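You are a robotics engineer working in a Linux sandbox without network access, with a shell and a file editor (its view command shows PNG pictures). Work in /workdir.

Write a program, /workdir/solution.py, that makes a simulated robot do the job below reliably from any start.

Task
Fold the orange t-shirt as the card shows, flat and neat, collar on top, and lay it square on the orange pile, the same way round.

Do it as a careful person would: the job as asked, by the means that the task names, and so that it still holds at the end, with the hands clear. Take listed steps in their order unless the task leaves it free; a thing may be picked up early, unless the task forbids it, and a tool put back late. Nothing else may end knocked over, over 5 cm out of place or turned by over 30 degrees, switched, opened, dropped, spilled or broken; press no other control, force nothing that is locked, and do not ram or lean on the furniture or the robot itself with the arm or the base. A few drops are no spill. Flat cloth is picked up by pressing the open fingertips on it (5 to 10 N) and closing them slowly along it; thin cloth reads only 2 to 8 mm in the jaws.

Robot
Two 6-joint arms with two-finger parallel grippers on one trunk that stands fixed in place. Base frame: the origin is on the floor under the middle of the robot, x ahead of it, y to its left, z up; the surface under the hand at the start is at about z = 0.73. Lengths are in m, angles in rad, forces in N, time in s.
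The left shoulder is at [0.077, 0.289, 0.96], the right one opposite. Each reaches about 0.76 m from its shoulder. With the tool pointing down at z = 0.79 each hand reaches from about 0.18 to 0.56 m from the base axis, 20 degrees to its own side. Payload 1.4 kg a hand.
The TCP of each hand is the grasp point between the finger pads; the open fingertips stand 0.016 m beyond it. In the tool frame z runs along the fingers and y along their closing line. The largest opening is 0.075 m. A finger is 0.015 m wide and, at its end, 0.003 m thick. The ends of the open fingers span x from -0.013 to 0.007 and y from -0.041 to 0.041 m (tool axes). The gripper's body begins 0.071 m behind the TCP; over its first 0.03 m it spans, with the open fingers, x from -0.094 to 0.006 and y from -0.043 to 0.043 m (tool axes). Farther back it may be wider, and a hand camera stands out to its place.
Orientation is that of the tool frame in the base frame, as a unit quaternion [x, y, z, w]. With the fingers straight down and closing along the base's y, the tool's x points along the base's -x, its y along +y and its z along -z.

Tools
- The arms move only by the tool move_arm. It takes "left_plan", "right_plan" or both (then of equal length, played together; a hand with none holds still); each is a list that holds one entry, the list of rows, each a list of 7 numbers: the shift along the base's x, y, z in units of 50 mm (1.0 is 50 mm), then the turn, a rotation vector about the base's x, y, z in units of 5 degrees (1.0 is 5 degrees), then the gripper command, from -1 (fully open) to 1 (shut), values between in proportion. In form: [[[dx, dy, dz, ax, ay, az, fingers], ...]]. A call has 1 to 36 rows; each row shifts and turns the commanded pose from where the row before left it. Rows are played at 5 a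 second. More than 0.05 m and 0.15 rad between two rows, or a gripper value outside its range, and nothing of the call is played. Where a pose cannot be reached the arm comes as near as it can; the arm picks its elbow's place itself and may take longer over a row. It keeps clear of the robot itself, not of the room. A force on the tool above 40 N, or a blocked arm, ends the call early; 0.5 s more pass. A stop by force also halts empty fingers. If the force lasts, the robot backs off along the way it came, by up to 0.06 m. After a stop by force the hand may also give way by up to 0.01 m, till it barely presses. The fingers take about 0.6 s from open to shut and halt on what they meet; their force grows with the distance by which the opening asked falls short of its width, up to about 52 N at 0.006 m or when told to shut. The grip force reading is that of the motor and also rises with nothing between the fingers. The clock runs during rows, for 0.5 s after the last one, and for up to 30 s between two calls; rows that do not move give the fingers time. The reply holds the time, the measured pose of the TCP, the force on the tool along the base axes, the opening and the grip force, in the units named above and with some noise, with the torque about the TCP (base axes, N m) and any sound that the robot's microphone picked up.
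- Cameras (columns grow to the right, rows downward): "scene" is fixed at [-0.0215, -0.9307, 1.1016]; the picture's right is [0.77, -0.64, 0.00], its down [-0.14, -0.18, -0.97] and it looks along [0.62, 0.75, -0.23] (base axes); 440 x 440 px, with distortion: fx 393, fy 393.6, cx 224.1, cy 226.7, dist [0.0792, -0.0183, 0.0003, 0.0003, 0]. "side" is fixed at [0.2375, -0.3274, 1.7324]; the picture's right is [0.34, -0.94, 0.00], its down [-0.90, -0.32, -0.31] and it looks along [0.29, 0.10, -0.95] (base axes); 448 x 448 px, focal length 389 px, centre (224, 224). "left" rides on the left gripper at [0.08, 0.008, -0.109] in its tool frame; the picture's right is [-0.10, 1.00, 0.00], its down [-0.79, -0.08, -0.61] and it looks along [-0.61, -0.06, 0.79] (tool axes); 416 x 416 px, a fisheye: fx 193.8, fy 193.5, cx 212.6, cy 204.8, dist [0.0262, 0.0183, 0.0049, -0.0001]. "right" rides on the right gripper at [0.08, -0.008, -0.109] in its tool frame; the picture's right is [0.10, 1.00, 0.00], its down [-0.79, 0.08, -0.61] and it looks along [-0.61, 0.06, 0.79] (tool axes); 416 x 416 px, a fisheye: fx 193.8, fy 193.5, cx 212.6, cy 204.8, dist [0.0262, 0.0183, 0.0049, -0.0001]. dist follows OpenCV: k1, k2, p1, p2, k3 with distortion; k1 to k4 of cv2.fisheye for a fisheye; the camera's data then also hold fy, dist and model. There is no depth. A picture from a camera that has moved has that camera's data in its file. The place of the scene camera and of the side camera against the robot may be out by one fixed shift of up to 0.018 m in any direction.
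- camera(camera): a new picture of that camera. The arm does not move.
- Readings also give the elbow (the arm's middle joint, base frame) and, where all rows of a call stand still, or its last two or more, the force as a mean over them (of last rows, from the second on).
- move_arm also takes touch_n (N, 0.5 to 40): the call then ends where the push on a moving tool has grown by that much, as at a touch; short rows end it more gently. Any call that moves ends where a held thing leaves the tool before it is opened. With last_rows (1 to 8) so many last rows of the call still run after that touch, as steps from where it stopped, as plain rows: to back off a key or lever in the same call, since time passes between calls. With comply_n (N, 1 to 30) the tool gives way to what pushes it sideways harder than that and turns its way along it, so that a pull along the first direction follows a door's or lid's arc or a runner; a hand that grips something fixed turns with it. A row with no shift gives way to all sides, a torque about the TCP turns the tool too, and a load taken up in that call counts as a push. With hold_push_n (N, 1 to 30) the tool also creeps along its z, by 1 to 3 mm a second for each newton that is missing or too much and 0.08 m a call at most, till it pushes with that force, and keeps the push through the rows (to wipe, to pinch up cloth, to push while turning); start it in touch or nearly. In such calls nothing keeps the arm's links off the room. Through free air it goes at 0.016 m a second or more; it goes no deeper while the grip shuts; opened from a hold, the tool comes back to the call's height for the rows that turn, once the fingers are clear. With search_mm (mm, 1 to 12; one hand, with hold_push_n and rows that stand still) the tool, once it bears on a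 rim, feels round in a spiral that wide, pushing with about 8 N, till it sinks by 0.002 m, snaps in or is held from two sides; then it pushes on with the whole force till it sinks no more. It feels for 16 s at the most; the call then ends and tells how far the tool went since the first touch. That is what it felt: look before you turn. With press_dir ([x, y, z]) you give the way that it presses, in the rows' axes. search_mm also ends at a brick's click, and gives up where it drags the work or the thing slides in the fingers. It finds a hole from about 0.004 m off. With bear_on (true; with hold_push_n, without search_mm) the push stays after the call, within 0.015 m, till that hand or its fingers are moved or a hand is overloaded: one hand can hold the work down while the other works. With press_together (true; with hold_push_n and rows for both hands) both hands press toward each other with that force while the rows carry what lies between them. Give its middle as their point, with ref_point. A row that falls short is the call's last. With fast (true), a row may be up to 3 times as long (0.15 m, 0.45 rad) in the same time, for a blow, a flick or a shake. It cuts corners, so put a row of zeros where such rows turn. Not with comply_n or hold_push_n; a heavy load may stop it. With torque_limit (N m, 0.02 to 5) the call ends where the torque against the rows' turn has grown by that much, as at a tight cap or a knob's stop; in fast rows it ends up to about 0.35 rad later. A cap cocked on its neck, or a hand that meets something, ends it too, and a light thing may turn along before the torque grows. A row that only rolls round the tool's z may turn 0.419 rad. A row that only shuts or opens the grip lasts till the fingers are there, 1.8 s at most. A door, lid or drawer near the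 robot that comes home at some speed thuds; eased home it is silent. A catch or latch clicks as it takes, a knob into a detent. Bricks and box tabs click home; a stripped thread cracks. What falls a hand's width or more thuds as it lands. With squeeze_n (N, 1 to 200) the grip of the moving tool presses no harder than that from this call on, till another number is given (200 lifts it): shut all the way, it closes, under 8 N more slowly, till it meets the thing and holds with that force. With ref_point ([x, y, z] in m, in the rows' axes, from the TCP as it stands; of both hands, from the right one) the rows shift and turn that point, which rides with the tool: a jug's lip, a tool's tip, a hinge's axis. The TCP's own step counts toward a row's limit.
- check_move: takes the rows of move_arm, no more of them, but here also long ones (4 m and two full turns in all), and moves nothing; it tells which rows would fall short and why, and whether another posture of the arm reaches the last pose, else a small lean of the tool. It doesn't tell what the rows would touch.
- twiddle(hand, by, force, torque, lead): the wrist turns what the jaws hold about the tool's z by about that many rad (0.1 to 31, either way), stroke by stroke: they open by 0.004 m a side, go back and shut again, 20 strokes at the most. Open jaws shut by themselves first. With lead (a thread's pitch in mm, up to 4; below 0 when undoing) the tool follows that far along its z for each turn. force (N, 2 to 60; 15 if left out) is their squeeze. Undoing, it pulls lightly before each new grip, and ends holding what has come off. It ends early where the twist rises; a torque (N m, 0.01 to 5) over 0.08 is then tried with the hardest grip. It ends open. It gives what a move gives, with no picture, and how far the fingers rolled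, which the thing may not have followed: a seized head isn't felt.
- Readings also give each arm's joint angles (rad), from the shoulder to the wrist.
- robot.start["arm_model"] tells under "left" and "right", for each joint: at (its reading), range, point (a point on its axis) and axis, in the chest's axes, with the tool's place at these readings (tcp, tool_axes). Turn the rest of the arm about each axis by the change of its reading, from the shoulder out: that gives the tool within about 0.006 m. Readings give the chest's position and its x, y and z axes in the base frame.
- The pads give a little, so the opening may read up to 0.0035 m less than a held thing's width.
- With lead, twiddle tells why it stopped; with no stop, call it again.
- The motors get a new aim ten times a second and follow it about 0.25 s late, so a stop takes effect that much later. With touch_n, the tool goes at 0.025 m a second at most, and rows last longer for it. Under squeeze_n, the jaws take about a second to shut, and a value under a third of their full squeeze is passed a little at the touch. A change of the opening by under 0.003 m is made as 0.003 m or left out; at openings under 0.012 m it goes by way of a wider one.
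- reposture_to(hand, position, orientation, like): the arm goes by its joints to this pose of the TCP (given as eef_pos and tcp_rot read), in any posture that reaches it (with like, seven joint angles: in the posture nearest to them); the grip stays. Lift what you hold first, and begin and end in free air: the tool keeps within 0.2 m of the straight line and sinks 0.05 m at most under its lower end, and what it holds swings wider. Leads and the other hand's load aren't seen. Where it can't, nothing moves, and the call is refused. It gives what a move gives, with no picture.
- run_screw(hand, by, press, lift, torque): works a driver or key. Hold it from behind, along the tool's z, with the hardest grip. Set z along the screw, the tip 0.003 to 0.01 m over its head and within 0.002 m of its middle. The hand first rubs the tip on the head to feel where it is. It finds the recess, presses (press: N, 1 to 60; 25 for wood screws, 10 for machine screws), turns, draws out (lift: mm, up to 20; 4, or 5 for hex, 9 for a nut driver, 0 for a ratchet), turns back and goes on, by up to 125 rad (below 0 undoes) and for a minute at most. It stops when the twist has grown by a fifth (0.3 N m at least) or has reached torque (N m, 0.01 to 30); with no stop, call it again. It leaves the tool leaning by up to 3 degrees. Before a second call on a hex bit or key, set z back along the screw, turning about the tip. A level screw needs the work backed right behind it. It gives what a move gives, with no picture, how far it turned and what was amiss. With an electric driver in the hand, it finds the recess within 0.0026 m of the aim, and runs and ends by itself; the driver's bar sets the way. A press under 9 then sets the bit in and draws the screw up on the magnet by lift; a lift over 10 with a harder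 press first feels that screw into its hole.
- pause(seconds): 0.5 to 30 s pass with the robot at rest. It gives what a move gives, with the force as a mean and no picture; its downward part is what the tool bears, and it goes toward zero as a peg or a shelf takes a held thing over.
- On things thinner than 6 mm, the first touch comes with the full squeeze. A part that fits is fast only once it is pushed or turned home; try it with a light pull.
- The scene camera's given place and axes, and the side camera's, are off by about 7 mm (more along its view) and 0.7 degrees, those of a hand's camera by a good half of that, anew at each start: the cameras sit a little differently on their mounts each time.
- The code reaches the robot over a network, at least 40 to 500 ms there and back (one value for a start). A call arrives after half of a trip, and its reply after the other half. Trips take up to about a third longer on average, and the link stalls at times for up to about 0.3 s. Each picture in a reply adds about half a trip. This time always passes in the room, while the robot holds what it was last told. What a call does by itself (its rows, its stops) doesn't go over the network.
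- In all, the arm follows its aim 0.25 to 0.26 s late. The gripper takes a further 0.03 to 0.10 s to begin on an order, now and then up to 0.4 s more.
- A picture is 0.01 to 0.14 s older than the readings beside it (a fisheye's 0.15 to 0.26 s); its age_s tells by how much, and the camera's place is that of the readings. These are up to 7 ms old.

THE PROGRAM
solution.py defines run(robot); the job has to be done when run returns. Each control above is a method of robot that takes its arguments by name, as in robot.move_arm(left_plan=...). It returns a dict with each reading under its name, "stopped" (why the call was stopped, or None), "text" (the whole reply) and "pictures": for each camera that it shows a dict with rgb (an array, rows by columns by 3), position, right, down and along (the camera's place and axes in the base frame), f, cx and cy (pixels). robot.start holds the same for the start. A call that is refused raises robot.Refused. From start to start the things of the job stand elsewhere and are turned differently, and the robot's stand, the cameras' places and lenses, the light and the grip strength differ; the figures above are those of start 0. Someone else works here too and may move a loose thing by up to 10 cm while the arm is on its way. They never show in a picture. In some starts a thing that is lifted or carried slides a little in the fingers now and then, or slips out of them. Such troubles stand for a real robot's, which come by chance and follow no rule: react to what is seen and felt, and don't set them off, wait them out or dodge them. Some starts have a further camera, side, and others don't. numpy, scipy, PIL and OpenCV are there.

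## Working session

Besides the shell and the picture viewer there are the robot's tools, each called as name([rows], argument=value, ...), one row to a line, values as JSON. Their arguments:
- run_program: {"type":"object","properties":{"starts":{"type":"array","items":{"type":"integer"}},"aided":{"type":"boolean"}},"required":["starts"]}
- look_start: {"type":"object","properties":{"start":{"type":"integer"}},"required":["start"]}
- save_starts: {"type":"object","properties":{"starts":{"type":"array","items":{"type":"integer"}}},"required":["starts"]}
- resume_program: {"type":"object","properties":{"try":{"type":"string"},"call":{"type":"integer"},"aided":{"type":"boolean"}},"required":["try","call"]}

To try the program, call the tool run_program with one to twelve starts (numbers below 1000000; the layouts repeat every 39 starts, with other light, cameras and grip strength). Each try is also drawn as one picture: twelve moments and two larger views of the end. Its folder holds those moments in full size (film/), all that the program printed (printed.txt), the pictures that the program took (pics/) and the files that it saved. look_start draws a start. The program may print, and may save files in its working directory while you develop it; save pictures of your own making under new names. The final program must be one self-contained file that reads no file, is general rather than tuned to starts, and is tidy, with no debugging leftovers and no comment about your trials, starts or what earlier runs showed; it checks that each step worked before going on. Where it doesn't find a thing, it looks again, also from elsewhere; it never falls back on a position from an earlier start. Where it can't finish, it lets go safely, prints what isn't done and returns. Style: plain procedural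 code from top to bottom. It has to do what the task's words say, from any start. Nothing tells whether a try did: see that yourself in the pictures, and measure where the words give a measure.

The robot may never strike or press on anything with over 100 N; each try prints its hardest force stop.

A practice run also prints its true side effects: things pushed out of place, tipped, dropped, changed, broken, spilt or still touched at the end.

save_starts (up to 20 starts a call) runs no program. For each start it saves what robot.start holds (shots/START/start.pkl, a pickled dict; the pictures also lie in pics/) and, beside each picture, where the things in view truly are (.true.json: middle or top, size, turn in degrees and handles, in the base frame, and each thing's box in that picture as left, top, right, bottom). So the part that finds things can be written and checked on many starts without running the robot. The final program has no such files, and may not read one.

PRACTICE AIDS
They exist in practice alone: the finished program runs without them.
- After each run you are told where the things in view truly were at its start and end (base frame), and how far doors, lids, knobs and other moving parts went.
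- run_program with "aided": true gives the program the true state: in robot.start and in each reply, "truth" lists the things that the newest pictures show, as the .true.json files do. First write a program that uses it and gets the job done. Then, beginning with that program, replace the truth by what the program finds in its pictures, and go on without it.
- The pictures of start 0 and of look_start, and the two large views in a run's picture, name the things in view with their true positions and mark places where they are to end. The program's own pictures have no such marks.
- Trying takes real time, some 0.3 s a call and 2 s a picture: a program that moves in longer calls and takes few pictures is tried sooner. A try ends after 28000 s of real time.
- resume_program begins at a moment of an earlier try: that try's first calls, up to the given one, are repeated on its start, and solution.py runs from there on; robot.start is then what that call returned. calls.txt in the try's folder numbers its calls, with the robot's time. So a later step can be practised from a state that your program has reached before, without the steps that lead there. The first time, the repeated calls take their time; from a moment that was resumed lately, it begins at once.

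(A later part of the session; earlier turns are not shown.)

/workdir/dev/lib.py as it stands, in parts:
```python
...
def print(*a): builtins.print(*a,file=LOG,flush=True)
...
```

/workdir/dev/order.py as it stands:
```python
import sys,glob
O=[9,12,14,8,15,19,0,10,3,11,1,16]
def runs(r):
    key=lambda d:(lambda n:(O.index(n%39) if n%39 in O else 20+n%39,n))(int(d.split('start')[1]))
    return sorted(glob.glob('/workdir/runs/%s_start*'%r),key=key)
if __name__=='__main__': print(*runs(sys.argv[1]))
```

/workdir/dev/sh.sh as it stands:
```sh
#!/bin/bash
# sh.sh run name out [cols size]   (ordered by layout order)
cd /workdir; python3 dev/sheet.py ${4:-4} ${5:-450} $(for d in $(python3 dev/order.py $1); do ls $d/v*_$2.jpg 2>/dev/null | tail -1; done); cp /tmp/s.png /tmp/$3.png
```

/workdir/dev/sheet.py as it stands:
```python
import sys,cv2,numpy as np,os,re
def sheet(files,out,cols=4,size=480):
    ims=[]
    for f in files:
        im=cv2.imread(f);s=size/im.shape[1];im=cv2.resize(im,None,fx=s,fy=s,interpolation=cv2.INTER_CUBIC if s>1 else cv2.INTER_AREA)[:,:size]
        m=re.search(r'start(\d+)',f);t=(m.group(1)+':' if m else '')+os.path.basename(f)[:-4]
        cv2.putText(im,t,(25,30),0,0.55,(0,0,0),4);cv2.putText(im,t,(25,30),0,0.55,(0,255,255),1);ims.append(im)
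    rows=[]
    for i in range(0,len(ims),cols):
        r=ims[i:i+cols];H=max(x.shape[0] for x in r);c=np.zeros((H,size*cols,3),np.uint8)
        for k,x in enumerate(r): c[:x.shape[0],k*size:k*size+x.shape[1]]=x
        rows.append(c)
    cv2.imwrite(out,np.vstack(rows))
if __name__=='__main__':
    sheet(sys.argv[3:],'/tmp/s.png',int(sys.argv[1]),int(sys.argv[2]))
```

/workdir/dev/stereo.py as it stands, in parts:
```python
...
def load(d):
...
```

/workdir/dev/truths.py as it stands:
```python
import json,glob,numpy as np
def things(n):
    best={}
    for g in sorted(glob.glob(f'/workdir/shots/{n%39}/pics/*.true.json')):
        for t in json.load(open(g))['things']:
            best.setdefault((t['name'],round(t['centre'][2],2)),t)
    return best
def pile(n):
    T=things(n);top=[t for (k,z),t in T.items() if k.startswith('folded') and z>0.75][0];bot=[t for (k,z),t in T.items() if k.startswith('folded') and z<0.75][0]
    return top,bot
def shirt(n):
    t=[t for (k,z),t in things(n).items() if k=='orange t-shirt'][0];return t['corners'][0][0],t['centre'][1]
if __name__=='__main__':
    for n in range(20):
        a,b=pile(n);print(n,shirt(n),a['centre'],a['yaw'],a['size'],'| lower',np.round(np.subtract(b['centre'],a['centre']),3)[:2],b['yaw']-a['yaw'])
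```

```bash
cd /workdir && bash dev/sh.sh 023 packet packet 4 400; python3 dev/tl.py 023 packet half round | cut -c1-200
```

```text
126 pleat 0.06 hem 0.768 len 0.241
    packet corn [[123,101],[-118,100],[-118,-88],[124,-93]] own [[-81,36,13],[-82,-35,22],[-39,61,5],[-36,-52,12]] neck [-126,10,2] top 0.769
    half corn [[122,92],[-120,95],[-116,-93],[123,-96]] own [[-83,33,11],[-82,-38,21],[-41,58,5],[-37,-56,10]] neck [-127,6,2] top 0.765
    round corn [[123,-91],[122,97],[-119,96],[-117,-89]] own [[-82,34,11],[-81,-34,20],[-41,57,5],[-35,-54,10]] neck [-127,7,2] top 0.765
129 pleat 0.066 hem 0.768 len 0.241
    packet corn [[118,95],[-112,99],[-110,-96],[123,-98]] own [[-90,36,9],[-81,-42,12],[-38,58,5],[-32,-56,12]] neck [-125,3,2] top 0.773
    half corn [[119,-98],[118,90],[-116,101],[-111,-93]] own [[-91,41,9],[-82,-39,10],[-40,61,5],[-33,-53,12]] neck [-126,5,2] top 0.77
    round corn [[-111,-78],[120,-100],[120,91],[-109,96]] own [[-89,37,15],[-77,-26,13],[-39,60,5],[-32,-53,14]] neck [-124,8,2] top 0.771
131 pleat 0.06 hem 0.757 len 0.241
    packet corn [[113,101],[-110,100],[-120,-101],[126,-100]] own [[-80,37,10],[-59,-25,31],[-46,45,5],[-35,-50,15]] neck [-128,-9,2] top 0.769
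    half corn [[114,-103],[109,97],[-118,101],[-122,-102]] own [[-85,43,10],[-67,-25,26],[-52,49,5],[-38,-47,12]] neck [-133,-9,2] top 0.77
    round corn [[117,-100],[114,100],[-111,104],[-121,-94]] own [[-80,42,10],[-65,-22,26],[-47,49,5],[-35,-45,12]] neck [-129,-4,2] top 0.77
125 pleat 0.066 hem 0.757 len 0.241
    packet corn [[121,97],[-117,95],[-116,-101],[119,-106]] own [[-79,41,13],[-84,-42,11],[-33,57,5],[-32,-62,11]] neck [-128,-3,2] top 0.766
    half corn [[110,-102],[114,92],[-127,95],[-119,-101]] own [[-87,44,11],[-89,-41,10],[-42,60,5],[-37,-60,11]] neck [-135,-3,2] top 0.764
    round corn [[-105,-85],[116,-103],[120,95],[-118,84]] own [[-79,39,15],[-81,-32,16],[-38,57,5],[-31,-60,11]] neck [-124,-1,4] top 0.767
132 pleat 0.06 hem 0.768 len 0.237
    packet corn [[120,105],[-116,95],[-120,-87],[122,-102]] own [[-91,56,12],[-78,-34,12],[-38,63,5],[-27,-52,10]] neck [-123,6,2] top 0.77
    half corn [[117,-105],[122,90],[-116,94],[-121,-87]] own [[-92,57,9],[-79,-36,11],[-39,62,5],[-27,-53,10]] neck [-124,5,2] top 0.766
    round corn [[-122,-84],[118,-99],[122,96],[-115,95]] own [[-92,55,9],[-79,-33,11],[-38,61,5],[-26,-52,10]] neck [-125,7,2] top 0.767
136 pleat 0.066 hem 0.768 len 0.237
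    packet corn [[119,101],[-111,97],[-118,-95],[121,-103]] own [[-91,43,12],[-82,-29,20],[-37,56,5],[-36,-46,10]] neck [-124,-2,2] top 0.767
    half corn [[107,95],[-122,98],[-119,-101],[110,-101]] own [[-102,44,12],[-91,-29,18],[-48,58,5],[-44,-45,10]] neck [-132,-2,2] top 0.766
    round corn [[120,-91],[119,100],[-111,104],[-120,-86]] own [[-93,49,12],[-84,-22,16],[-39,61,5],[-36,-40,9]] neck [-125,4,2] top 0.763
117 pleat 0.06 hem 0.757 len 0.237
    packet corn [[121,100],[-105,101],[-118,-91],[126,-103]] own [[-87,47,17],[-69,-23,18],[-37,57,5],[-32,-54,10]] neck [-123,2,2] top 0.767
    half corn [[111,96],[-119,102],[-126,-92],[116,-100]] own [[-100,51,9],[-80,-26,17],[-48,60,5],[-41,-52,10]] neck [-133,2,2] top 0.766
    round corn [[121,-87],[114,111],[-104,102],[-117,-88]] own [[-89,53,24],[-76,-16,17],[-43,67,5],[-36,-45,9]] neck [-123,14,4] top 0.771
127 pleat 0.066 hem 0.757 len 0.237
    packet corn [[120,98],[-108,99],[-113,-91],[108,-92]] own [[-87,30,7],[-98,-23,16],[-32,66,5],[-37,-59,9]] neck [-123,10,2] top 0.77
    half corn [[108,-101],[122,86],[-106,92],[-107,-101]] own [[-85,24,8],[-95,-32,13],[-29,57,5],[-31,-69,9]] neck [-118,1,2] top 0.769
    round corn [[98,-102],[116,84],[-110,94],[-120,-95]] own [[-91,25,8],[-105,-26,13],[-34,57,5],[-41,-67,9]] neck [-126,5,2] top 0.769
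120 pleat 0.06 hem 0.768 len 0.241
    packet corn [[118,106],[-109,110],[-118,-84],[125,-86]] own [[-93,38,15],[-73,-29,22],[-30,70,5],[-29,-48,10]] neck [-123,9,2] top 0.773
    half corn [[119,92],[-110,103],[-116,-92],[122,-97]] own [[-92,32,9],[-72,-37,17],[-30,63,5],[-30,-56,10]] neck [-122,1,2] top 0.771
    round corn [[123,-103],[120,84],[-109,92],[-117,-98]] own [[-91,21,9],[-72,-44,16],[-29,51,5],[-28,-66,10]] neck [-122,-8,2] top 0.769
128 pleat 0.066 hem 0.768 len 0.241
    packet corn [[122,100],[-111,97],[-118,-102],[120,-104]] own [[-78,31,14],[-72,-30,12],[-42,57,5],[-36,-56,9]] neck [-128,-3,2] top 0.773
118 pleat 0.06 hem 0.757 len 0.241
    packet corn [[122,108],[-113,99],[-119,-90],[123,-96]] own [[-81,50,13],[-79,-20,18],[-41,60,5],[-38,-46,9]] neck [-124,-1,2] top 0.768
    half corn [[127,-96],[125,105],[-114,95],[-113,-94]] own [[-79,51,10],[-78,-37,10],[-40,60,5],[-33,-48,9]] neck [-121,-5,2] top 0.77
133 pleat 0.066 hem 0.757 len 0.241
    packet corn [[119,95],[-142,54],[-116,-105],[122,-101]] own [[-80,27,14],[-69,-31,17],[-46,47,8],[-15,-86,13]] neck [-126,-2,2] top 0.771
    half corn [[108,99],[-158,54],[-126,-105],[108,-97]] own [[-94,31,13],[-84,-29,12],[-61,50,9],[-26,-84,11]] neck [-139,-3,2] top 0.768
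    round corn [[111,-81],[112,116],[-125,79],[-124,-82]] own [[-86,42,24],[-80,-13,11],[-56,66,8],[-20,-67,10]] neck [-133,20,2] top 0.769
```

View /tmp/packet.png

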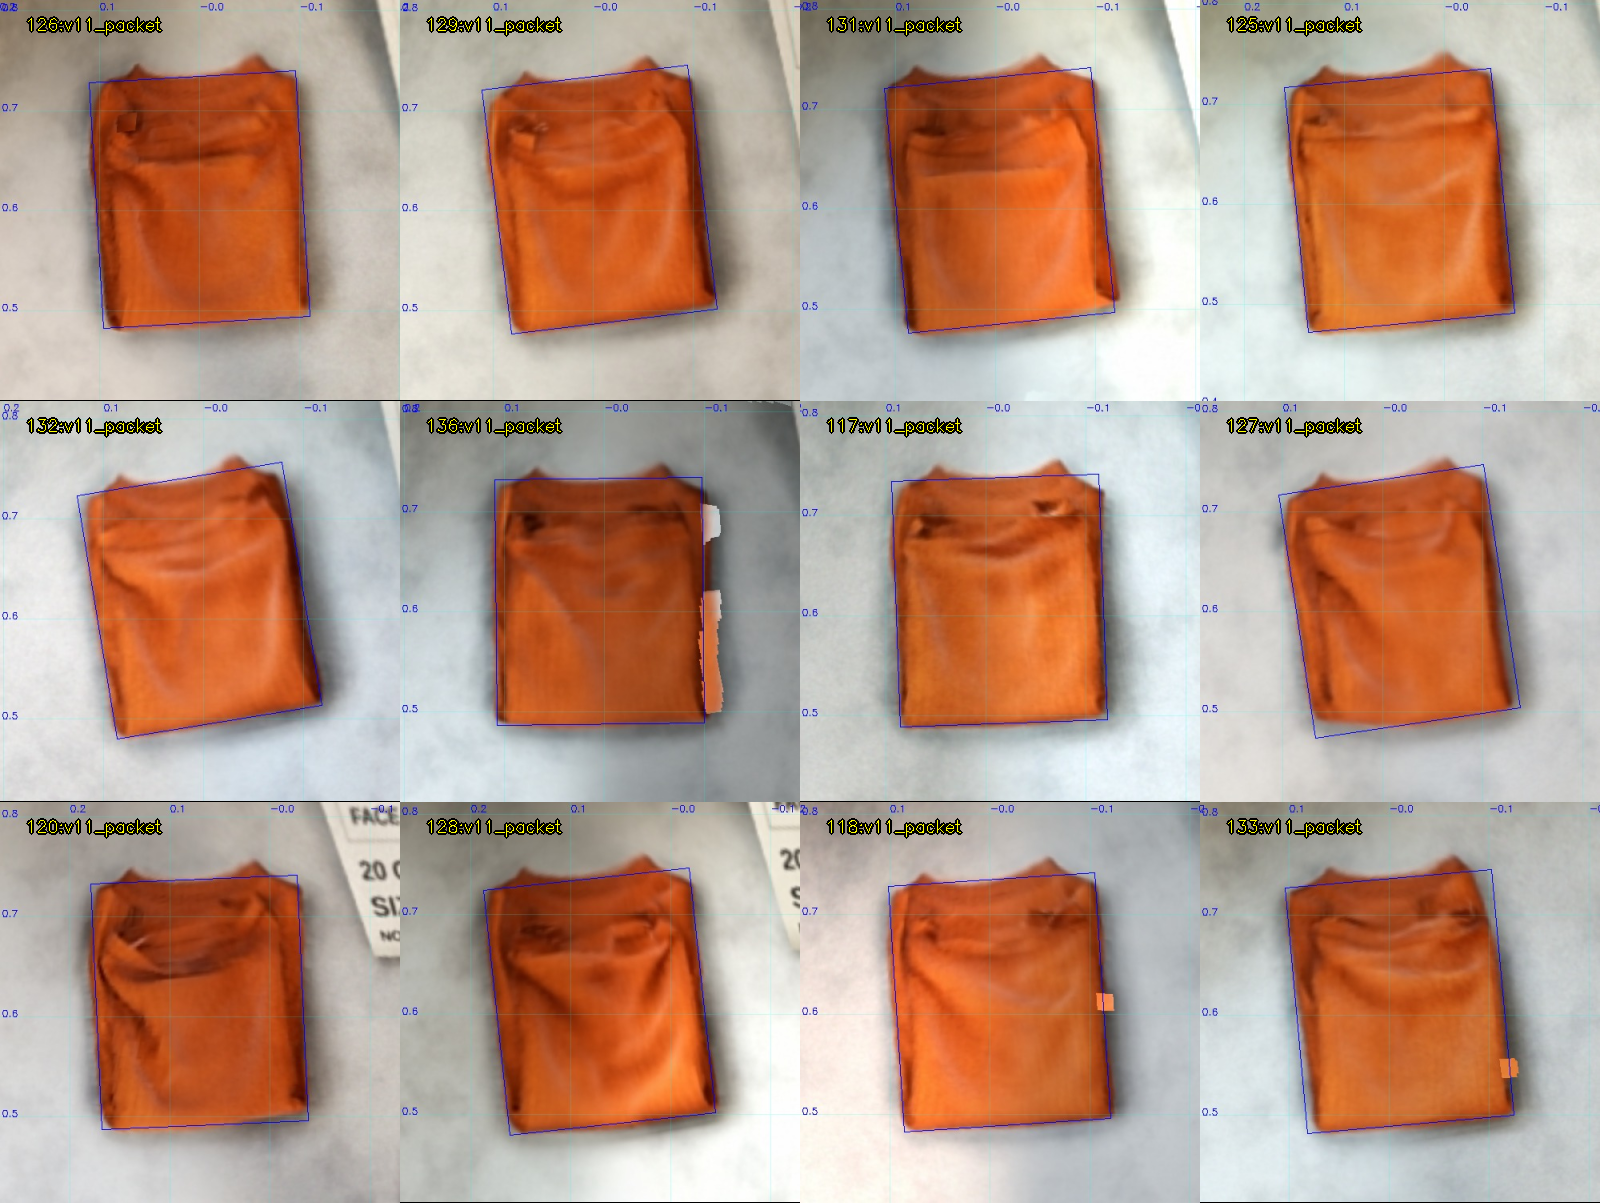

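```bash
cd /workdir && python3 dev/tl.py 023 carry laid end0 end2 | cut -c1-220; cat dev/pilecrop.py | head -30; cat dev/ends.py; python3 dev/ends.py 023 end2 126 129 131 125 132 127
```

```text
126 pleat 0.06 hem 0.768 len 0.241
    carry corn [[-161,-99],[-118,-72],[-80,145],[-184,103]] own [[-143,48,215],[-77,141,-17],[-148,-7,90],[-98,71,123]] neck [-174,9,213] top 1.005 pile moved [0,0,0]
    laid corn [[-88,-79],[56,-101],[61,92],[-115,139]] own [[76,35,35],[-71,143,-30],[-35,15,5],[-10,40,1]] neck [40,-1,30] top 0.825 pile moved [0,0,0]
    end0 corn [[-89,-79],[90,-96],[107,88],[-115,138]] own [[80,27,6],[-71,143,-30],[-36,16,5],[-10,40,1]] neck [107,-1,2] top 0.825 pile moved [0,0,0]
    end2 corn [[99,-106],[149,60],[-80,156],[-89,-24]] own [[104,23,3],[-29,135,-39],[-34,15,1],[18,38,1]] neck [129,-32,-21] top 0.815 pile moved [0,0,0]
129 pleat 0.066 hem 0.768 len 0.241
    carry corn [[-110,-96],[-99,92],[-143,95],[-172,-76]] own [[-142,31,237],[-149,-19,214],[-147,59,166],[-135,-54,164]] neck [-163,7,198] top 1.01 pile moved [0,0,0]
    laid corn [[45,-95],[55,79],[-97,111],[-126,-85]] own [[56,20,58],[45,-23,44],[23,57,13],[13,-53,8]] neck [18,0,32] top 0.831 pile moved [0,0,0]
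    end0 corn [[88,-95],[121,78],[-97,111],[-126,-85]] own [[96,14,12],[83,-30,18],[23,60,14],[13,-54,10]] neck [72,8,31] top 0.825 pile moved [0,0,0]
    end2 corn [[87,-97],[125,76],[-97,112],[-126,-84]] own [[97,14,11],[85,-31,15],[23,60,14],[13,-54,10]] neck [94,-1,33] top 0.813 pile moved [0,0,0]
131 pleat 0.06 hem 0.757 len 0.241
    carry corn [[-153,-97],[-32,92],[-113,185],[-182,-74]] own [[-154,55,222],[-113,185,-34],[-166,54,154],[-87,48,146]] neck [-168,-2,218] top 1.006 pile moved [0,0,0]
    laid corn [[-63,-70],[58,-101],[63,102],[-93,182]] own [[71,50,29],[-93,182,-35],[18,50,29],[14,33,1]] neck [47,-14,29] top 0.821 pile moved [0,0,0]
    end0 corn [[-121,10],[87,-98],[93,96],[-93,182]] own [[86,42,3],[-93,182,-36],[14,52,27],[14,33,1]] neck [89,-18,2] top 0.822 pile moved [0,0,0]
    end2 corn [[87,-99],[122,41],[-90,182],[-135,40]] own [[82,51,10],[-90,182,-37],[13,58,12],[14,33,1]] neck [93,-12,2] top 0.814 pile moved [0,0,0]
125 pleat 0.066 hem 0.757 len 0.241
    carry corn [[-197,-62],[-116,-101],[-103,78],[-154,94]] own [[-156,51,221],[-164,-32,227],[-159,58,169],[-149,-53,172]] neck [-180,11,191] top 1.002 pile moved [0,0,0]
    laid corn [[-125,-99],[47,-95],[44,101],[-104,95]] own [[47,42,44],[39,-36,52],[24,55,11],[22,-52,6]] neck [17,7,31] top 0.825 pile moved [0,0,0]
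    end0 corn [[-124,-97],[82,-102],[105,89],[-102,98]] own [[80,36,10],[86,-34,13],[28,57,15],[22,-52,10]] neck [61,12,32] top 0.827 pile moved [0,0,0]
    end2 corn [[-125,-97],[99,-90],[112,91],[-102,99]] own [[81,38,10],[87,-37,11],[27,57,14],[23,-53,10]] neck [106,3,4] top 0.806 pile moved [0,0,0]
132 pleat 0.06 hem 0.768 len 0.237
    carry corn [[-109,-93],[-81,69],[-141,96],[-153,-95]] own [[-143,57,233],[-135,-33,212],[-147,60,165],[-139,-51,159]] neck [-160,12,218] top 1.013 pile moved [0,0,0]
    laid corn [[-128,-93],[59,-99],[70,83],[-92,96]] own [[63,49,38],[67,-36,24],[21,53,20],[13,-50,13]] neck [40,3,34] top 0.82 pile moved [0,0,0]
    end0 corn [[-129,-93],[83,-106],[100,98],[-92,96]] own [[97,48,10],[74,-34,9],[19,57,18],[14,-50,15]] neck [110,2,7] top 0.813 pile moved [0,0,0]
    end2 corn [[-129,-93],[82,-109],[100,98],[-92,98]] own [[96,48,10],[74,-36,10],[19,60,15],[14,-49,13]] neck [110,2,8] top 0.806 pile moved [0,0,0]
136 pleat 0.066 hem 0.768 len 0.237
117 pleat 0.06 hem 0.757 len 0.237
127 pleat 0.066 hem 0.757 len 0.237
    carry corn [[-164,-86],[-100,-67],[-123,106],[-184,87]] own [[-164,53,239],[-172,-13,218],[-175,59,135],[-147,-43,171]] neck [-179,13,206] top 1.012 pile moved [0,0,0]
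    laid corn [[-118,-68],[49,-83],[61,105],[-105,120]] own [[43,55,61],[44,-13,51],[-7,63,15],[34,-38,6]] neck [28,11,35] top 0.838 pile moved [0,0,0]
    end0 corn [[-111,-67],[105,-72],[106,108],[-105,119]] own [[108,42,13],[92,-8,22],[-6,62,15],[36,-38,10]] neck [51,2,29] top 0.82 pile moved [0,0,0]
    end2 corn [[-114,-65],[101,-78],[107,109],[-102,120]] own [[109,42,12],[95,-4,8],[-2,63,14],[36,-39,10]] neck [106,2,19] top 0.809 pile moved [0,0,0]
120 pleat 0.06 hem 0.768 len 0.241
128 pleat 0.066 hem 0.768 len 0.241
118 pleat 0.06 hem 0.757 len 0.241
133 pleat 0.066 hem 0.757 len 0.241
"""pilecrop.py RUN name [cols size]: scene pictures cropped round the pile"""
import sys,glob,json,re;sys.path.insert(0,'/workdir/dev')
import cv2,numpy as np,truths,order
cols=int(sys.argv[3]) if len(sys.argv)>3 else 4;size=int(sys.argv[4]) if len(sys.argv)>4 else 450
ims=[]
for d in order.runs(sys.argv[1]):
  n=int(d.split('start')[1])
  for name in sys.argv[2].split(','):
    f=sorted(glob.glob(d+'/v*_%s_scene.jpg'%name))
    if not f: continue
    c=json.load(open(d+'/pics/000_scene.json'));p=np.r_[truths.pile(n)[0]['centre'][:2],0.79]-c['position']
    x,y,z=[p@np.array(c[k]) for k in('right','down','along')];u,v=c['cx']+c['f']*x/z,c['cy']+c['f']*y/z;r=c['f']*0.2/z;s=size/(2*r)
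    im=cv2.warpAffine(cv2.imread(f[-1]),np.array([[s,0,size/2-s*u],[0,s,size*0.36-s*v]]),(size,int(size*0.75)),flags=cv2.INTER_CUBIC)
    cv2.putText(im,'%d %s'%(n,name),(5,18),0,0.55,(0,0,0),4);cv2.putText(im,'%d %s'%(n,name),(5,18),0,0.55,(0,255,255),1);ims.append(im)
while len(ims)%cols: ims.append(ims[0]*0)
cv2.imwrite('/tmp/a.png',np.vstack([np.hstack(ims[i:i+cols]) for i in range(0,len(ims),cols)]))
"""ends.py RUN set starts... : stereo of a saved set"""
import sys;sys.path.insert(0,'/workdir/dev')
from stereo import *
from multiprocessing import Pool
def one(a):
    run,name,n=a;d=f'/workdir/runs/{run}_start{n}'
    try:
        m,n=load(d);t=truths.pile(n)[0];fr=np.r_[t['centre'][:2],np.radians(t['yaw']+90)]
        V=[m.make_view(c,p) for c,p in pickle.load(open(d+f'/set_{name}.pkl','rb'))]
        return draw(*heights(m,V,fr),0.771,f'{n} {name}',SIZE)
    except FileNotFoundError: return [np.zeros((int(SIZE*16/15),SIZE,3),np.uint8)]*2
SIZE=300
if __name__=='__main__':
    names=sys.argv[2].split(',');st=sys.argv[3:]
    R=Pool(2).map(one,[(sys.argv[1],k,n) for k in names for n in st])
    rows=[]
    for i in range(len(names)):
        r=R[i*len(st):(i+1)*len(st)];rows+=[np.hstack([x[0] for x in r]),np.hstack([x[1] for x in r])]
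    cv2.imwrite('/tmp/a.png',np.vstack(rows))
```

View /tmp/a.png

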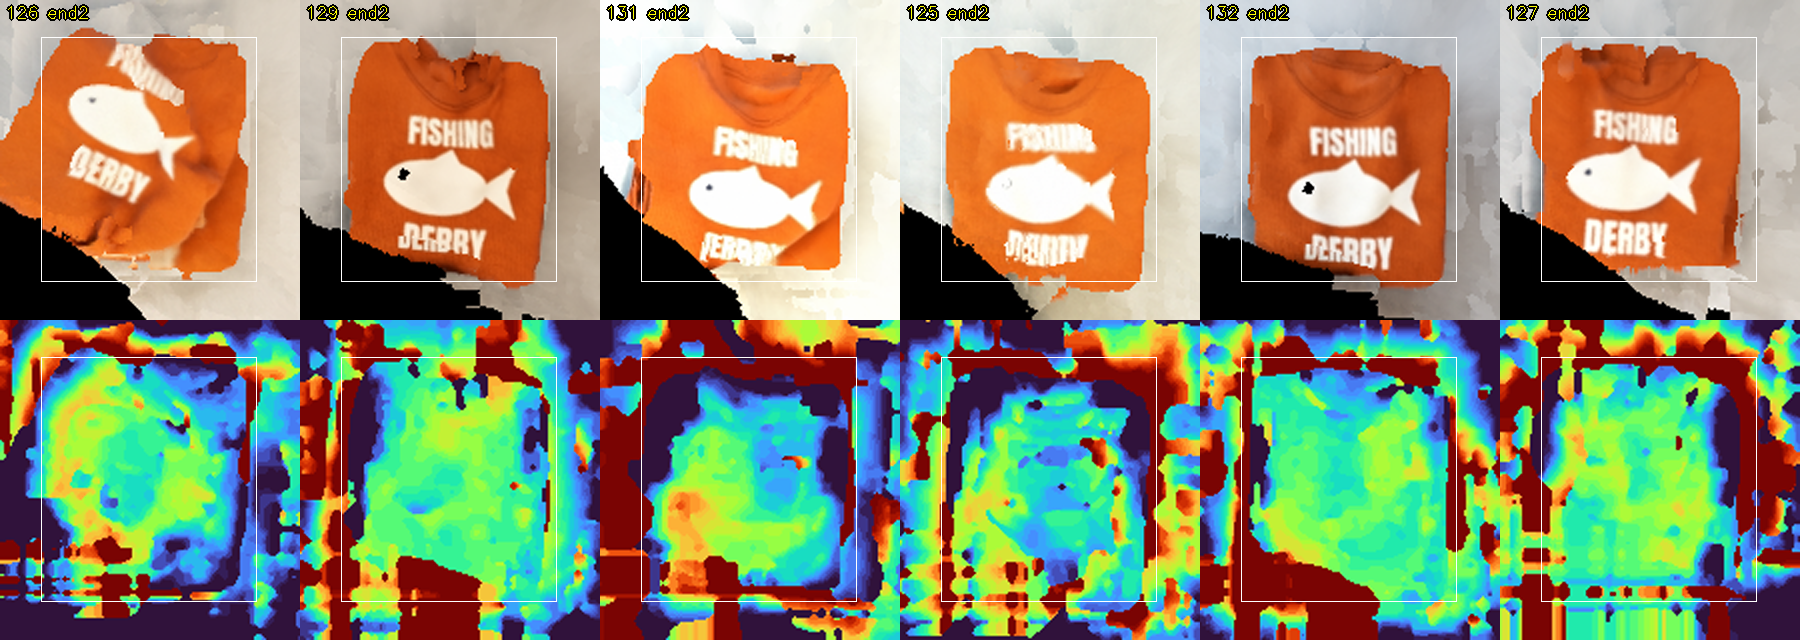

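```bash
cd /workdir && cat dev/off.py; sed -n 1,40p dev/stereo.py; python3 - <<'E'
import pickle
o=pickle.load(open('runs/023_start125/extent_end2.pkl','rb'))
for p,t in o:
    print({k:v for k,v in p.items() if k!='rgb'})
    for x in t: print(x)
    break
E
```

```text
"""offline access to the solution's functions"""
import sys,os,glob,pickle,json,types,numpy as np,cv2
np.set_printoptions(precision=4,suppress=True,linewidth=220)
sys.path.insert(0,'/workdir/dev')
def loadsrc(files=None):
    m=types.ModuleType('sol');m.trace=lambda *a:None
    for f in files or sorted(glob.glob('/workdir/src/*.py')): exec(compile(open(f).read(),f,'exec'),m.__dict__)
    m.trace=lambda *a:None
    return m
def start(i): return pickle.load(open(f'/workdir/shots/{i}/start.pkl','rb'))
def fake(s): return types.SimpleNamespace(start=s)
def pics(run):
    import cam
    out=[]
    for f in sorted(glob.glob(run+'/pics/*.png')):
        n,c=os.path.basename(f)[:-4].split('_');p=cam.load(f);p['position']=np.array(p['position']);out.append((int(n),c,p))
    return out
"""height map of the packet from the last hand views of a run"""
import sys,re;sys.path.insert(0,'/workdir/dev')
from off import *
import truths
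def load(d):
    n=int(d.split('start')[1]);m=loadsrc()
    st=start(n%39)
    m.begin(fake(st))
    if os.path.exists(d+'/state.pkl'):
        s=pickle.load(open(d+'/state.pkl','rb'));m.S.error=s['error'];m.S.mount=s['mount'];m.S.base=s['base'];m.S.middle=s['middle']
    else:
        l=[l for l in open(d+'/log.txt') if l.startswith('survey')][-1];A=[np.array(x.split(),float) for x in re.findall(r'\[([^\]]*)\]',l)]
        m.S.error={'left':A[-2],'right':A[-1]}
    return m,n
def heights(m,V,frame,res=0.002,zs=np.arange(0.726,0.85,0.002),r=(0.16,0.15),win=3.0):
    uv=m.grid(-r[0],r[0],-r[1],r[1],res)[::-1,::-1];xy=m.placed(frame,uv.reshape(-1,2)).reshape(uv.shape)
    G=[]
    for v in V:
        g=np.log(v.picture['rgb'].astype(np.float32)+12);G.append(g)
    C=[];COL=[]
    for z in zs:
        P=np.concatenate([xy,np.full(xy.shape[:2]+(1,),z)],-1)
        I=np.array([m.sample(v,g,P) for v,g in zip(V,G)]);ok=np.array([m.sample(v,v.hidden.astype(np.float32),P)<0.1 for v in V])
        I0=I;I=np.array([i-0.85*cv2.GaussianBlur(i,(0,0),8) for i in I])
        w=ok[...,None].astype(np.float32);n=w.sum(0);mu=(I*w).sum(0)/np.maximum(n,1)
        dv=(np.minimum(np.abs(I-mu),0.15)*w).sum(0).mean(-1)/np.maximum(n[...,0]-0.7,0.3);dv[n[...,0]<2]=0.05
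        C.append(cv2.GaussianBlur(dv.astype(np.float32),(0,0),win/2));COL.append(np.exp((I0*w).sum(0)/np.maximum(n,1))-12)
    C=np.array(C).transpose(1,2,0);A=np.zeros_like(C);p1,p2=0.002,0.05;k=np.arange(len(zs));pen=np.minimum(p1*np.abs(k[:,None]-k[None])**1.3,p2).astype(np.float32)
    for tr in(0,1):
        for fl in(1,-1):
            c=(C.transpose(1,0,2) if tr else C)[::fl];L=c.copy()
            for i in range(1,len(c)): prev=L[i-1]-L[i-1].min(-1,keepdims=True);L[i]=c[i]+(prev[:,:,None]+pen).min(1)
            L=L[::fl];A+=L.transpose(1,0,2) if tr else L
    K=A.argmin(-1);col=np.take_along_axis(np.array(COL),K[None,...,None],0)[0]
    return uv,cv2.medianBlur(zs[K].astype(np.float32),3),np.clip(col,0,255).astype(np.uint8)
def draw(uv,Z,col,z0,label,size=450):
    h=cv2.applyColorMap(np.clip((Z-z0)/0.06*255,0,255).astype(np.uint8),cv2.COLORMAP_TURBO);out=[]
    for im in(col[...,::-1],h):
        s=size/im.shape[1];im=cv2.resize(im,None,fx=s,fy=s,interpolation=cv2.INTER_CUBIC);res=(uv[0,0,0]-uv[1,0,0])/s
        px=lambda u,v:(int((uv[0,0,1]-v)/res+s/2),int((uv[0,0,0]-u)/res+s/2))
{'position': array([ 0.2917, -0.3768,  1.0387]), 'right': array([-0.964 , -0.2583,  0.0645]), 'down': array([-0.258 ,  0.9661,  0.0125]), 'along': array([-0.0656, -0.0046, -0.9979]), 'f': 193.8, 'cx': 212.6, 'cy': 204.8, 'fy': 193.5, 'dist': array([ 0.0262,  0.0183,  0.0049, -0.0001]), 'model': 'fisheye', 'age_s': 0.211}
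{'name': 'orange t-shirt', 'centre': [0.38, -0.349, 0.782], 'corners': [[0.298, -0.473, 0.774], [0.513, -0.408, 0.782], [0.479, -0.23, 0.79], [0.27, -0.278, 0.78]], 'top_z': 0.806, 'own_corners': [[0.462, -0.289, 0.781], [0.488, -0.36, 0.782], [0.405, -0.285, 0.785], [0.43, -0.392, 0.781]], 'lies_open': 0.26, 'neck': [0.496, -0.317, 0.775]}
{'name': 'folded orange t-shirt', 'centre': [0.394, -0.347, 0.761], 'size': [0.215, 0.244, 0.021], 'yaw': -75.0, 'tilt': 0, 'foot_top_z': [0.751, 0.771]}
{'name': 'folded orange t-shirt', 'centre': [0.393, -0.338, 0.74], 'size': [0.215, 0.244, 0.021], 'yaw': -78.0, 'tilt': 0, 'foot_top_z': [0.728, 0.752]}
{'name': 'small brown beer bottle', 'centre': [0.43, 0.603, 0.8], 'size': [0.054, 0.054, 0.14], 'yaw': -10.0, 'tilt': 0, 'foot_top_z': [0.73, 0.87]}
```

```bash
cd /workdir && ls runs/023_start125/pics | tail -8; ls runs/023_start125/film; cat shots/0/pics/*side.true.json | head -60; awk '/STEP turn_over/{f=1} f' runs/023_start120/log.txt | grep -v truth | cut -c1-200 | head -34
```

```text
221_right.json
221_right.png
223_right.json
223_right.png
225_right.json
225_right.png
227_right.json
227_right.png
00_0s.png
01_25s.png
02_44s.png
03_63s.png
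04_84s.png
05_107s.png
06_140s.png
07_167s.png
08_206s.png
09_254s.png
10_289s.png
11_355s.png
{"time_s": 0.0, "things": [{"name": "orange t-shirt", "centre": [0.484, -0.05, 0.732], "corners": [[0.224, -0.232, 0.733], [0.611, -0.325, 0.733], [0.611, 0.224, 0.733], [0.224, 0.132, 0.732]], "top_z": 0.737, "own_corners": [[0.224, 0.132, 0.732], [0.224, -0.232, 0.733], [0.611, -0.325, 0.733], [0.611, 0.224, 0.733]], "lies_open": 1.0, "neck": [0.708, -0.05, 0.732], "box": [58, 139, 275, 338]}, {"name": "folded orange t-shirt", "centre": [0.345, -0.417, 0.761], "size": [0.215, 0.244, 0.021], "yaw": -88.0, "tilt": 0, "foot_top_z": [0.751, 0.771], "box": [229, 262, 327, 375]}, {"name": "folded orange t-shirt", "centre": [0.342, -0.413, 0.74], "size": [0.215, 0.244, 0.021], "yaw": -91.0, "tilt": 0, "foot_top_z": [0.728, 0.752], "box": [225, 265, 298, 377]}]}STEP turn_over_onto_pile
  t=187.6 w=1171 l [0.3913 0.247  0.9684] err[-4 -1 -2] F[-5  0 -3] w0.0751 g0 r [ 0.3911 -0.1343  0.9721] err[-4 -2  2] F[4 2 1] w0.0751 g0 
  spot [ 0.39   0.05  -0.211] cover 0.88
SEE round guess [ 0.395   0.0579 -0.0016] found [ 0.3945  0.0539 -0.1904]
   pile round [0.372, -0.257, 0.761] -95.0
  t=189.9 w=1176 l [0.3581 0.2547 0.9485] err[-2  5 -1] F[ 3 -1  1] w0.0751 g0 
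  t=194.0 w=1179 r [ 0.4302 -0.2532  0.9851] err[-4 -1  0] F[-6  0 -4] w0.0751 g0 
  t=198.4 w=1183 r [ 0.3721 -0.3127  0.9842] err[-2 -1 -1] F[4 0 2] w0.0751 g0 
  spot [ 0.37   -0.25   -0.1396] cover 0.65
PILE [ 0.3706 -0.2504 -0.113 ]
  t=200.9 w=1186 r [ 0.335  -0.1891  0.9552] err[  51 -190   25] F[-1 -1  2] w0.0751 g0  right hand out of reach, approached as far as the arm can: row 6 (row 6: joint 4 at its end (1 is at the should
STOP 203.5 stopped in row 9 (right hand): the arm was blocked; the commanded pose is now the measured one
  t=203.5 w=1189 l [0.2979 0.1518 0.8127] err[-14  10  -4] F[-1  0 -1] w0.0680 g0 r [ 0.2799 -0.0033  0.8181] err[-4 -4  1] F[ 4  2 -1] w0.0690 g0 stopped in row 9 (right hand): the arm was blocked; t
AGREE turn_over_onto_pile 0.985
STOP 206.7 stopped in row 6 (right hand): the arm was blocked (forearm on something outside); the commanded pose is now the measured one
  t=206.7 w=1201 l [0.3088 0.1474 0.7534] err[-3  5  3] F[ 0  0 -1] w0.0680 g0 r [0.296  0.0065 0.7992] err[12  6 49] F[ 3  3 -1] w0.0690 g0 stopped in row 6 (right hand): the arm was blocked (forearm
  t=208.2 w=1213 l [0.3067 0.1455 0.751 ] err[-5  3  1] F[1 0 2] w0.0680 g0 r [0.2964 0.0081 0.7935] err[12  7 43] F[-1  2 10] w0.0690 g0 
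AGAIN turn_over_onto_pile a hand did not get to the cloth
  t=211.5 w=1236 l [0.311  0.1537 0.8364] err[ -84  -90 -134] F[-1  0 -3] w0.0680 g0 r [ 0.2986 -0.0041  0.8292] err[ -96  132 -141] F[ 3  0 -3] w0.0690 g0  right hand out of reach, approached as far 
  spot [ 0.39    0.05   -0.2602] cover 0.76
SEE round guess [ 0.3945  0.0539 -0.1904] found [ 0.3911  0.0591 -0.1925]
   pile round [0.379, -0.249, 0.761] -97.0
  t=214.5 w=1244 l [0.2936 0.1573 0.8231] err[ -66  -93 -127] F[ 0 -1 -2] w0.0751 g0 
  t=218.1 w=1248 r [ 0.3596 -0.0961  0.9029] err[-71 154 -82] F[-5  0 -1] w0.0751 g0  right hand out of reach, approached as far as the arm can: row 7 (row 7: joint 4 at its end (1 is at the shoulder)
  t=224.9 w=1255 r [ 0.3639 -0.3141  0.9893] err[-7 -4  4] F[-1  0 -3] w0.0751 g0 
  spot [ 0.37   -0.31   -0.0698] cover 0.50
PILE [ 0.3704 -0.2993  0.0496]
  t=226.8 w=1258 r [ 0.3501 -0.2826  0.9826] err[  64 -277   53] F[-2  0  0] w0.0751 g0  right hand out of reach, approached as far as the arm can: row 3 (row 3: joint 4 at its end (1 is at the should
  t=228.4 w=1260 l [0.2296 0.11   0.7478] err[-84 -26 -69] F[-2  5 19] w0.0748 g0 r [ 0.344  -0.2587  0.9667] err[  58 -253  150] F[1 0 2] w0.0751 g0  left hand out of reach, approached as far as the 
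AGREE turn_over_onto_pile 0.833
AGAIN turn_over_onto_pile the shirt was not where it had been seen
  t=230.7 w=1267 l [0.2302 0.1097 0.7475] err[-161 -139 -223] F[-2  5 15] w0.0748 g0 r [ 0.3651 -0.3574  1.0148] err[ -26 -226   45] F[-1  2 -2] w0.0751 g0  left hand out of reach, approached as far a
  spot [ 0.39   -0.09   -0.1227] cover 0.13
  t=237.9 w=1278 l [0.2339 0.1004 0.7502] err[ -77 -209 -220] F[ 3  1 -2] w0.0748 g0 r [ 0.3604 -0.383   1.0194] err[  49 -312   49] F[ 4 -1  3] w0.0751 g0  right hand out of reach, approached as far 
```

View /workdir/runs/023_start125/film.png

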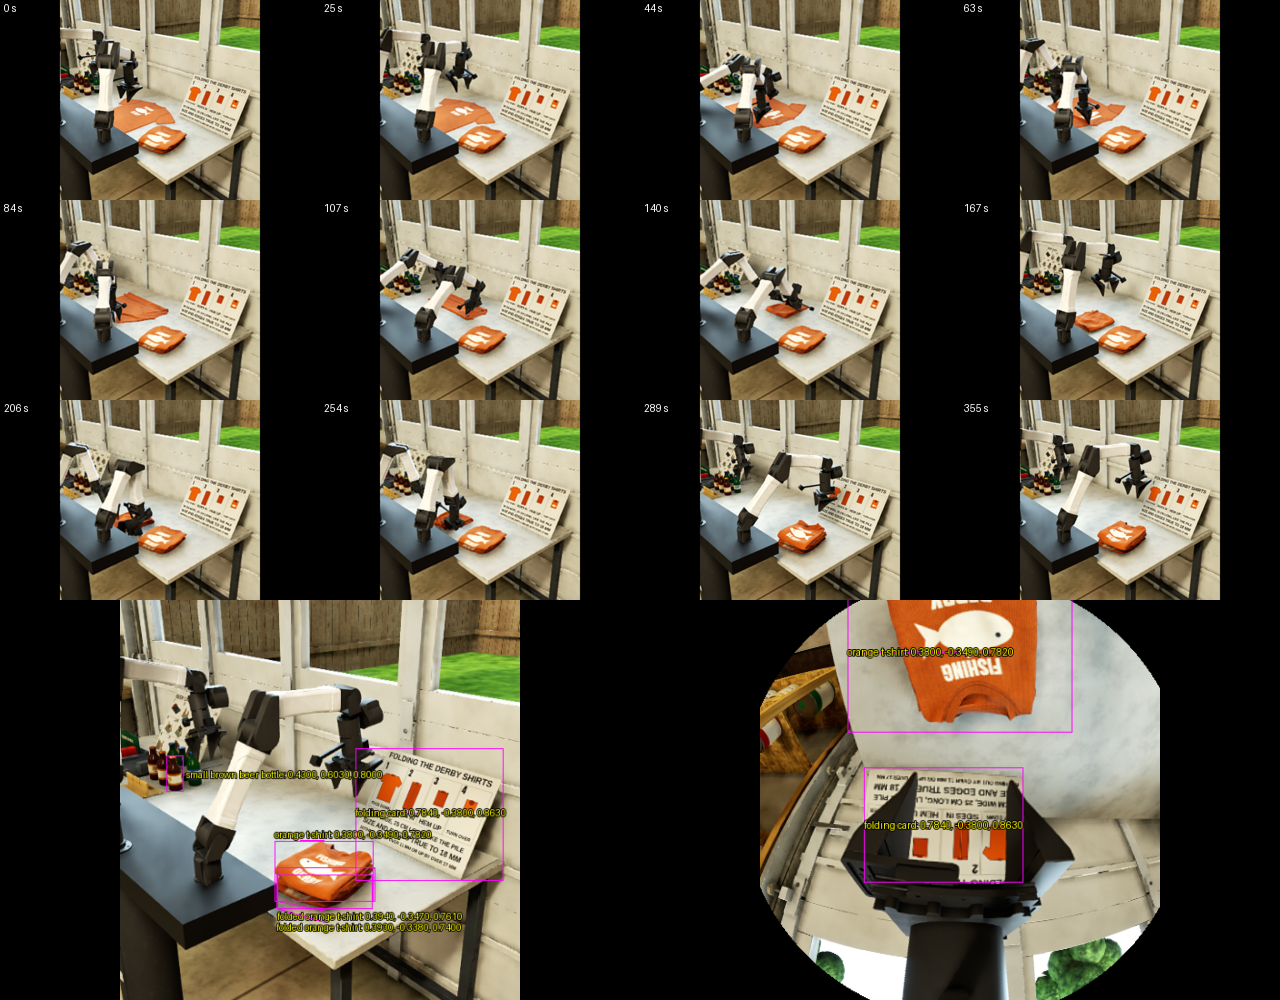

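```bash
cd /workdir && sed -n '/^def turn_round/,/^def take_packet/p' src_022/c_job.py; for d in $(python3 dev/order.py 022); do grep -E "SEE (packet|round)" $d/log.txt | cut -c1-190|tr '\n' ' '; echo; done; python3 - <<'E'
import sys;sys.path.insert(0,'dev')
import truths,json,glob
for n in range(20):
    t=json.load(open(glob.glob('/workdir/shots/%d/pics/*scene.true.json'%n)[0]))['things']
    s=[x for x in t if x['name']=='orange t-shirt'][0];p=truths.pile(n)[0]
    c=[x for f in glob.glob('/workdir/shots/%d/pics/*.true.json'%n) for x in json.load(open(f))['things'] if 'card' in x['name']]
    print(n,'h %.3f c0 %.2f'%(s['neck'][0]-.484,s['neck'][1]),'pile',p['centre'][:2],p['yaw']+90,'card',(c[0]['centre'][:2],c[0]['yaw'],c[0].get('size')) if c else None)
E
```

```text
def turn_round(frame, rim, tries):
    """Slide the packet beside the pile and half a turn round, so that its open end lies near the robot."""
    lane = max(S.pile[1] + 0.3, -0.06)
    strokes = ([(0.44, (frame[1] + lane) / 2, frame[2] - 0.15), (0.41, lane, frame[2] - np.radians(87))],
               [(0.395, lane, np.radians(-174))])
    for stops in strokes:
        spots = {hand: (spin2(np.radians(43) - frame[2]) @ [0, 0.0935 * s] - [0.01, 0], facing(hand, 29, 28))
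                 for hand, s in SIDE.items()}
        frame = slide(frame, (-0.01, 0), stops, spots, 0.74)
    return frame + [0, 0, np.pi]


def packet_hold(hand, heading, lean=40):
    """The left hand leans in, for reach. The right one stands more upright, with its camera inboard."""
    return facing(hand, lean, heading) if hand == 'left' else tool(heading - 90, 16, heading + 90)


def take_packet(frame, rim, tries):
SEE packet guess [0.602  0.0059 0.0155] found [0.6167 0.0051 0.0213] SEE round guess [ 0.3851 -0.061   0.1047] found [ 0.3935 -0.06    0.4173] SEE round guess [ 0.3935 -0.06    0.4173] found [ 0.3957 -0.0647  0.4469] 
SEE packet guess [ 0.5957 -0.011   0.0248] found [ 0.6081 -0.0143  0.0945] SEE round guess [ 0.3851 -0.061   0.1047] found [ 0.39   -0.0636  0.3761] 
SEE packet guess [ 0.5958 -0.0151 -0.0185] found [ 0.6074 -0.0088 -0.1073] SEE round guess [ 0.3851 -0.061   0.1047] found [ 0.3904 -0.0576  0.4734] SEE round guess [ 0.3904 -0.0576  0.4734] found [ 0.392  -0.0721  0.407 ] 
SEE packet guess [0.5951 0.0445 0.0247] found [0.608  0.0446 0.0234] SEE round guess [ 0.3851 -0.0499  0.1047] found [ 0.3958 -0.0569  0.4347] 
SEE packet guess [ 0.598   0.0022 -0.0064] found [ 0.6049 -0.0003 -0.0222] SEE round guess [ 0.3851 -0.061   0.1047] found [ 0.3896 -0.0625  0.3518] SEE round guess [ 0.3896 -0.0625  0.3518] found [ 0.3872 -0.0697  0.3479] 
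SEE packet guess [ 0.5994 -0.0089  0.0243] found [ 0.6109 -0.0031  0.0102] SEE round guess [ 0.3851 -0.061   0.1047] found [ 0.3907 -0.0646  0.4102] 
SEE packet guess [ 0.6004 -0.0133  0.0016] found [ 0.6139 -0.011  -0.0333] SEE round guess [ 0.3851 -0.061   0.1047] found [ 0.396  -0.0656  0.4035] 
SEE packet guess [ 0.597  -0.0194 -0.0048] found [ 0.6094 -0.0191 -0.0772] SEE round guess [ 0.3851 -0.061   0.1047] found [ 0.3999 -0.0605  0.3918] 
SEE packet guess [0.5959 0.0734 0.0276] found [ 0.6052  0.075  -0.0164] SEE round guess [0.3851 0.0459 0.1047] found [0.3928 0.0403 0.4139] 
SEE packet guess [0.5966 0.0682 0.0289] found [0.6102 0.0688 0.0052] SEE round guess [ 0.3851 -0.0225  0.1047] found [ 0.3911 -0.0257  0.3721] 
SEE packet guess [ 0.5932 -0.0146 -0.011 ] found [ 0.6043 -0.0161  0.0334] SEE round guess [ 0.3851 -0.061   0.1047] found [ 0.3885 -0.0617  0.3862] SEE round guess [ 0.3885 -0.0617  0.3862] found [ 0.3867 -0.0666  0.364 ] 
SEE packet guess [ 0.5995 -0.0127 -0.0185] found [ 0.6081 -0.0026 -0.0294] SEE round guess [ 0.3851 -0.061   0.1047] found [ 0.3878 -0.0565  0.4123] SEE round guess [ 0.3878 -0.0565  0.4123] found [ 0.3865 -0.0498  0.4271] SEE round guess [ 0.3865 -0.0498  0.4271] found [ 0.3832 -0.0475  0.4367] 
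0 h 0.224 c0 -0.05 pile [0.345, -0.417] 2.0 card None
1 h 0.174 c0 -0.05 pile [0.351, -0.454] 21.0 card None
2 h 0.174 c0 0.05 pile [0.327, -0.324] 7.0 card None
3 h 0.224 c0 0.10 pile [0.372, -0.257] -5.0 card None
4 h 0.174 c0 0.00 pile [0.333, -0.378] -15.0 card None
5 h 0.174 c0 0.05 pile [0.33, -0.358] 9.0 card None
6 h 0.174 c0 0.00 pile [0.336, -0.402] -9.0 card None
7 h 0.174 c0 0.05 pile [0.369, -0.349] -1.0 card None
8 h 0.224 c0 0.05 pile [0.394, -0.347] 15.0 card None
9 h 0.174 c0 0.00 pile [0.391, -0.419] 13.0 card None
10 h 0.224 c0 -0.10 pile [0.381, -0.475] 8.0 card None
11 h 0.224 c0 0.10 pile [0.449, -0.318] 12.0 card None
12 h 0.174 c0 0.00 pile [0.317, -0.372] 1.0 card None
13 h 0.174 c0 0.05 pile [0.383, -0.364] 14.0 card None
14 h 0.174 c0 0.00 pile [0.33, -0.386] 15.0 card None
15 h 0.174 c0 0.00 pile [0.317, -0.371] 5.0 card None
16 h 0.224 c0 -0.05 pile [0.37, -0.428] -1.0 card None
17 h 0.174 c0 -0.05 pile [0.316, -0.436] -1.0 card None
18 h 0.174 c0 -0.05 pile [0.317, -0.431] 2.0 card None
19 h 0.174 c0 0.00 pile [0.347, -0.402] -1.0 card None
```

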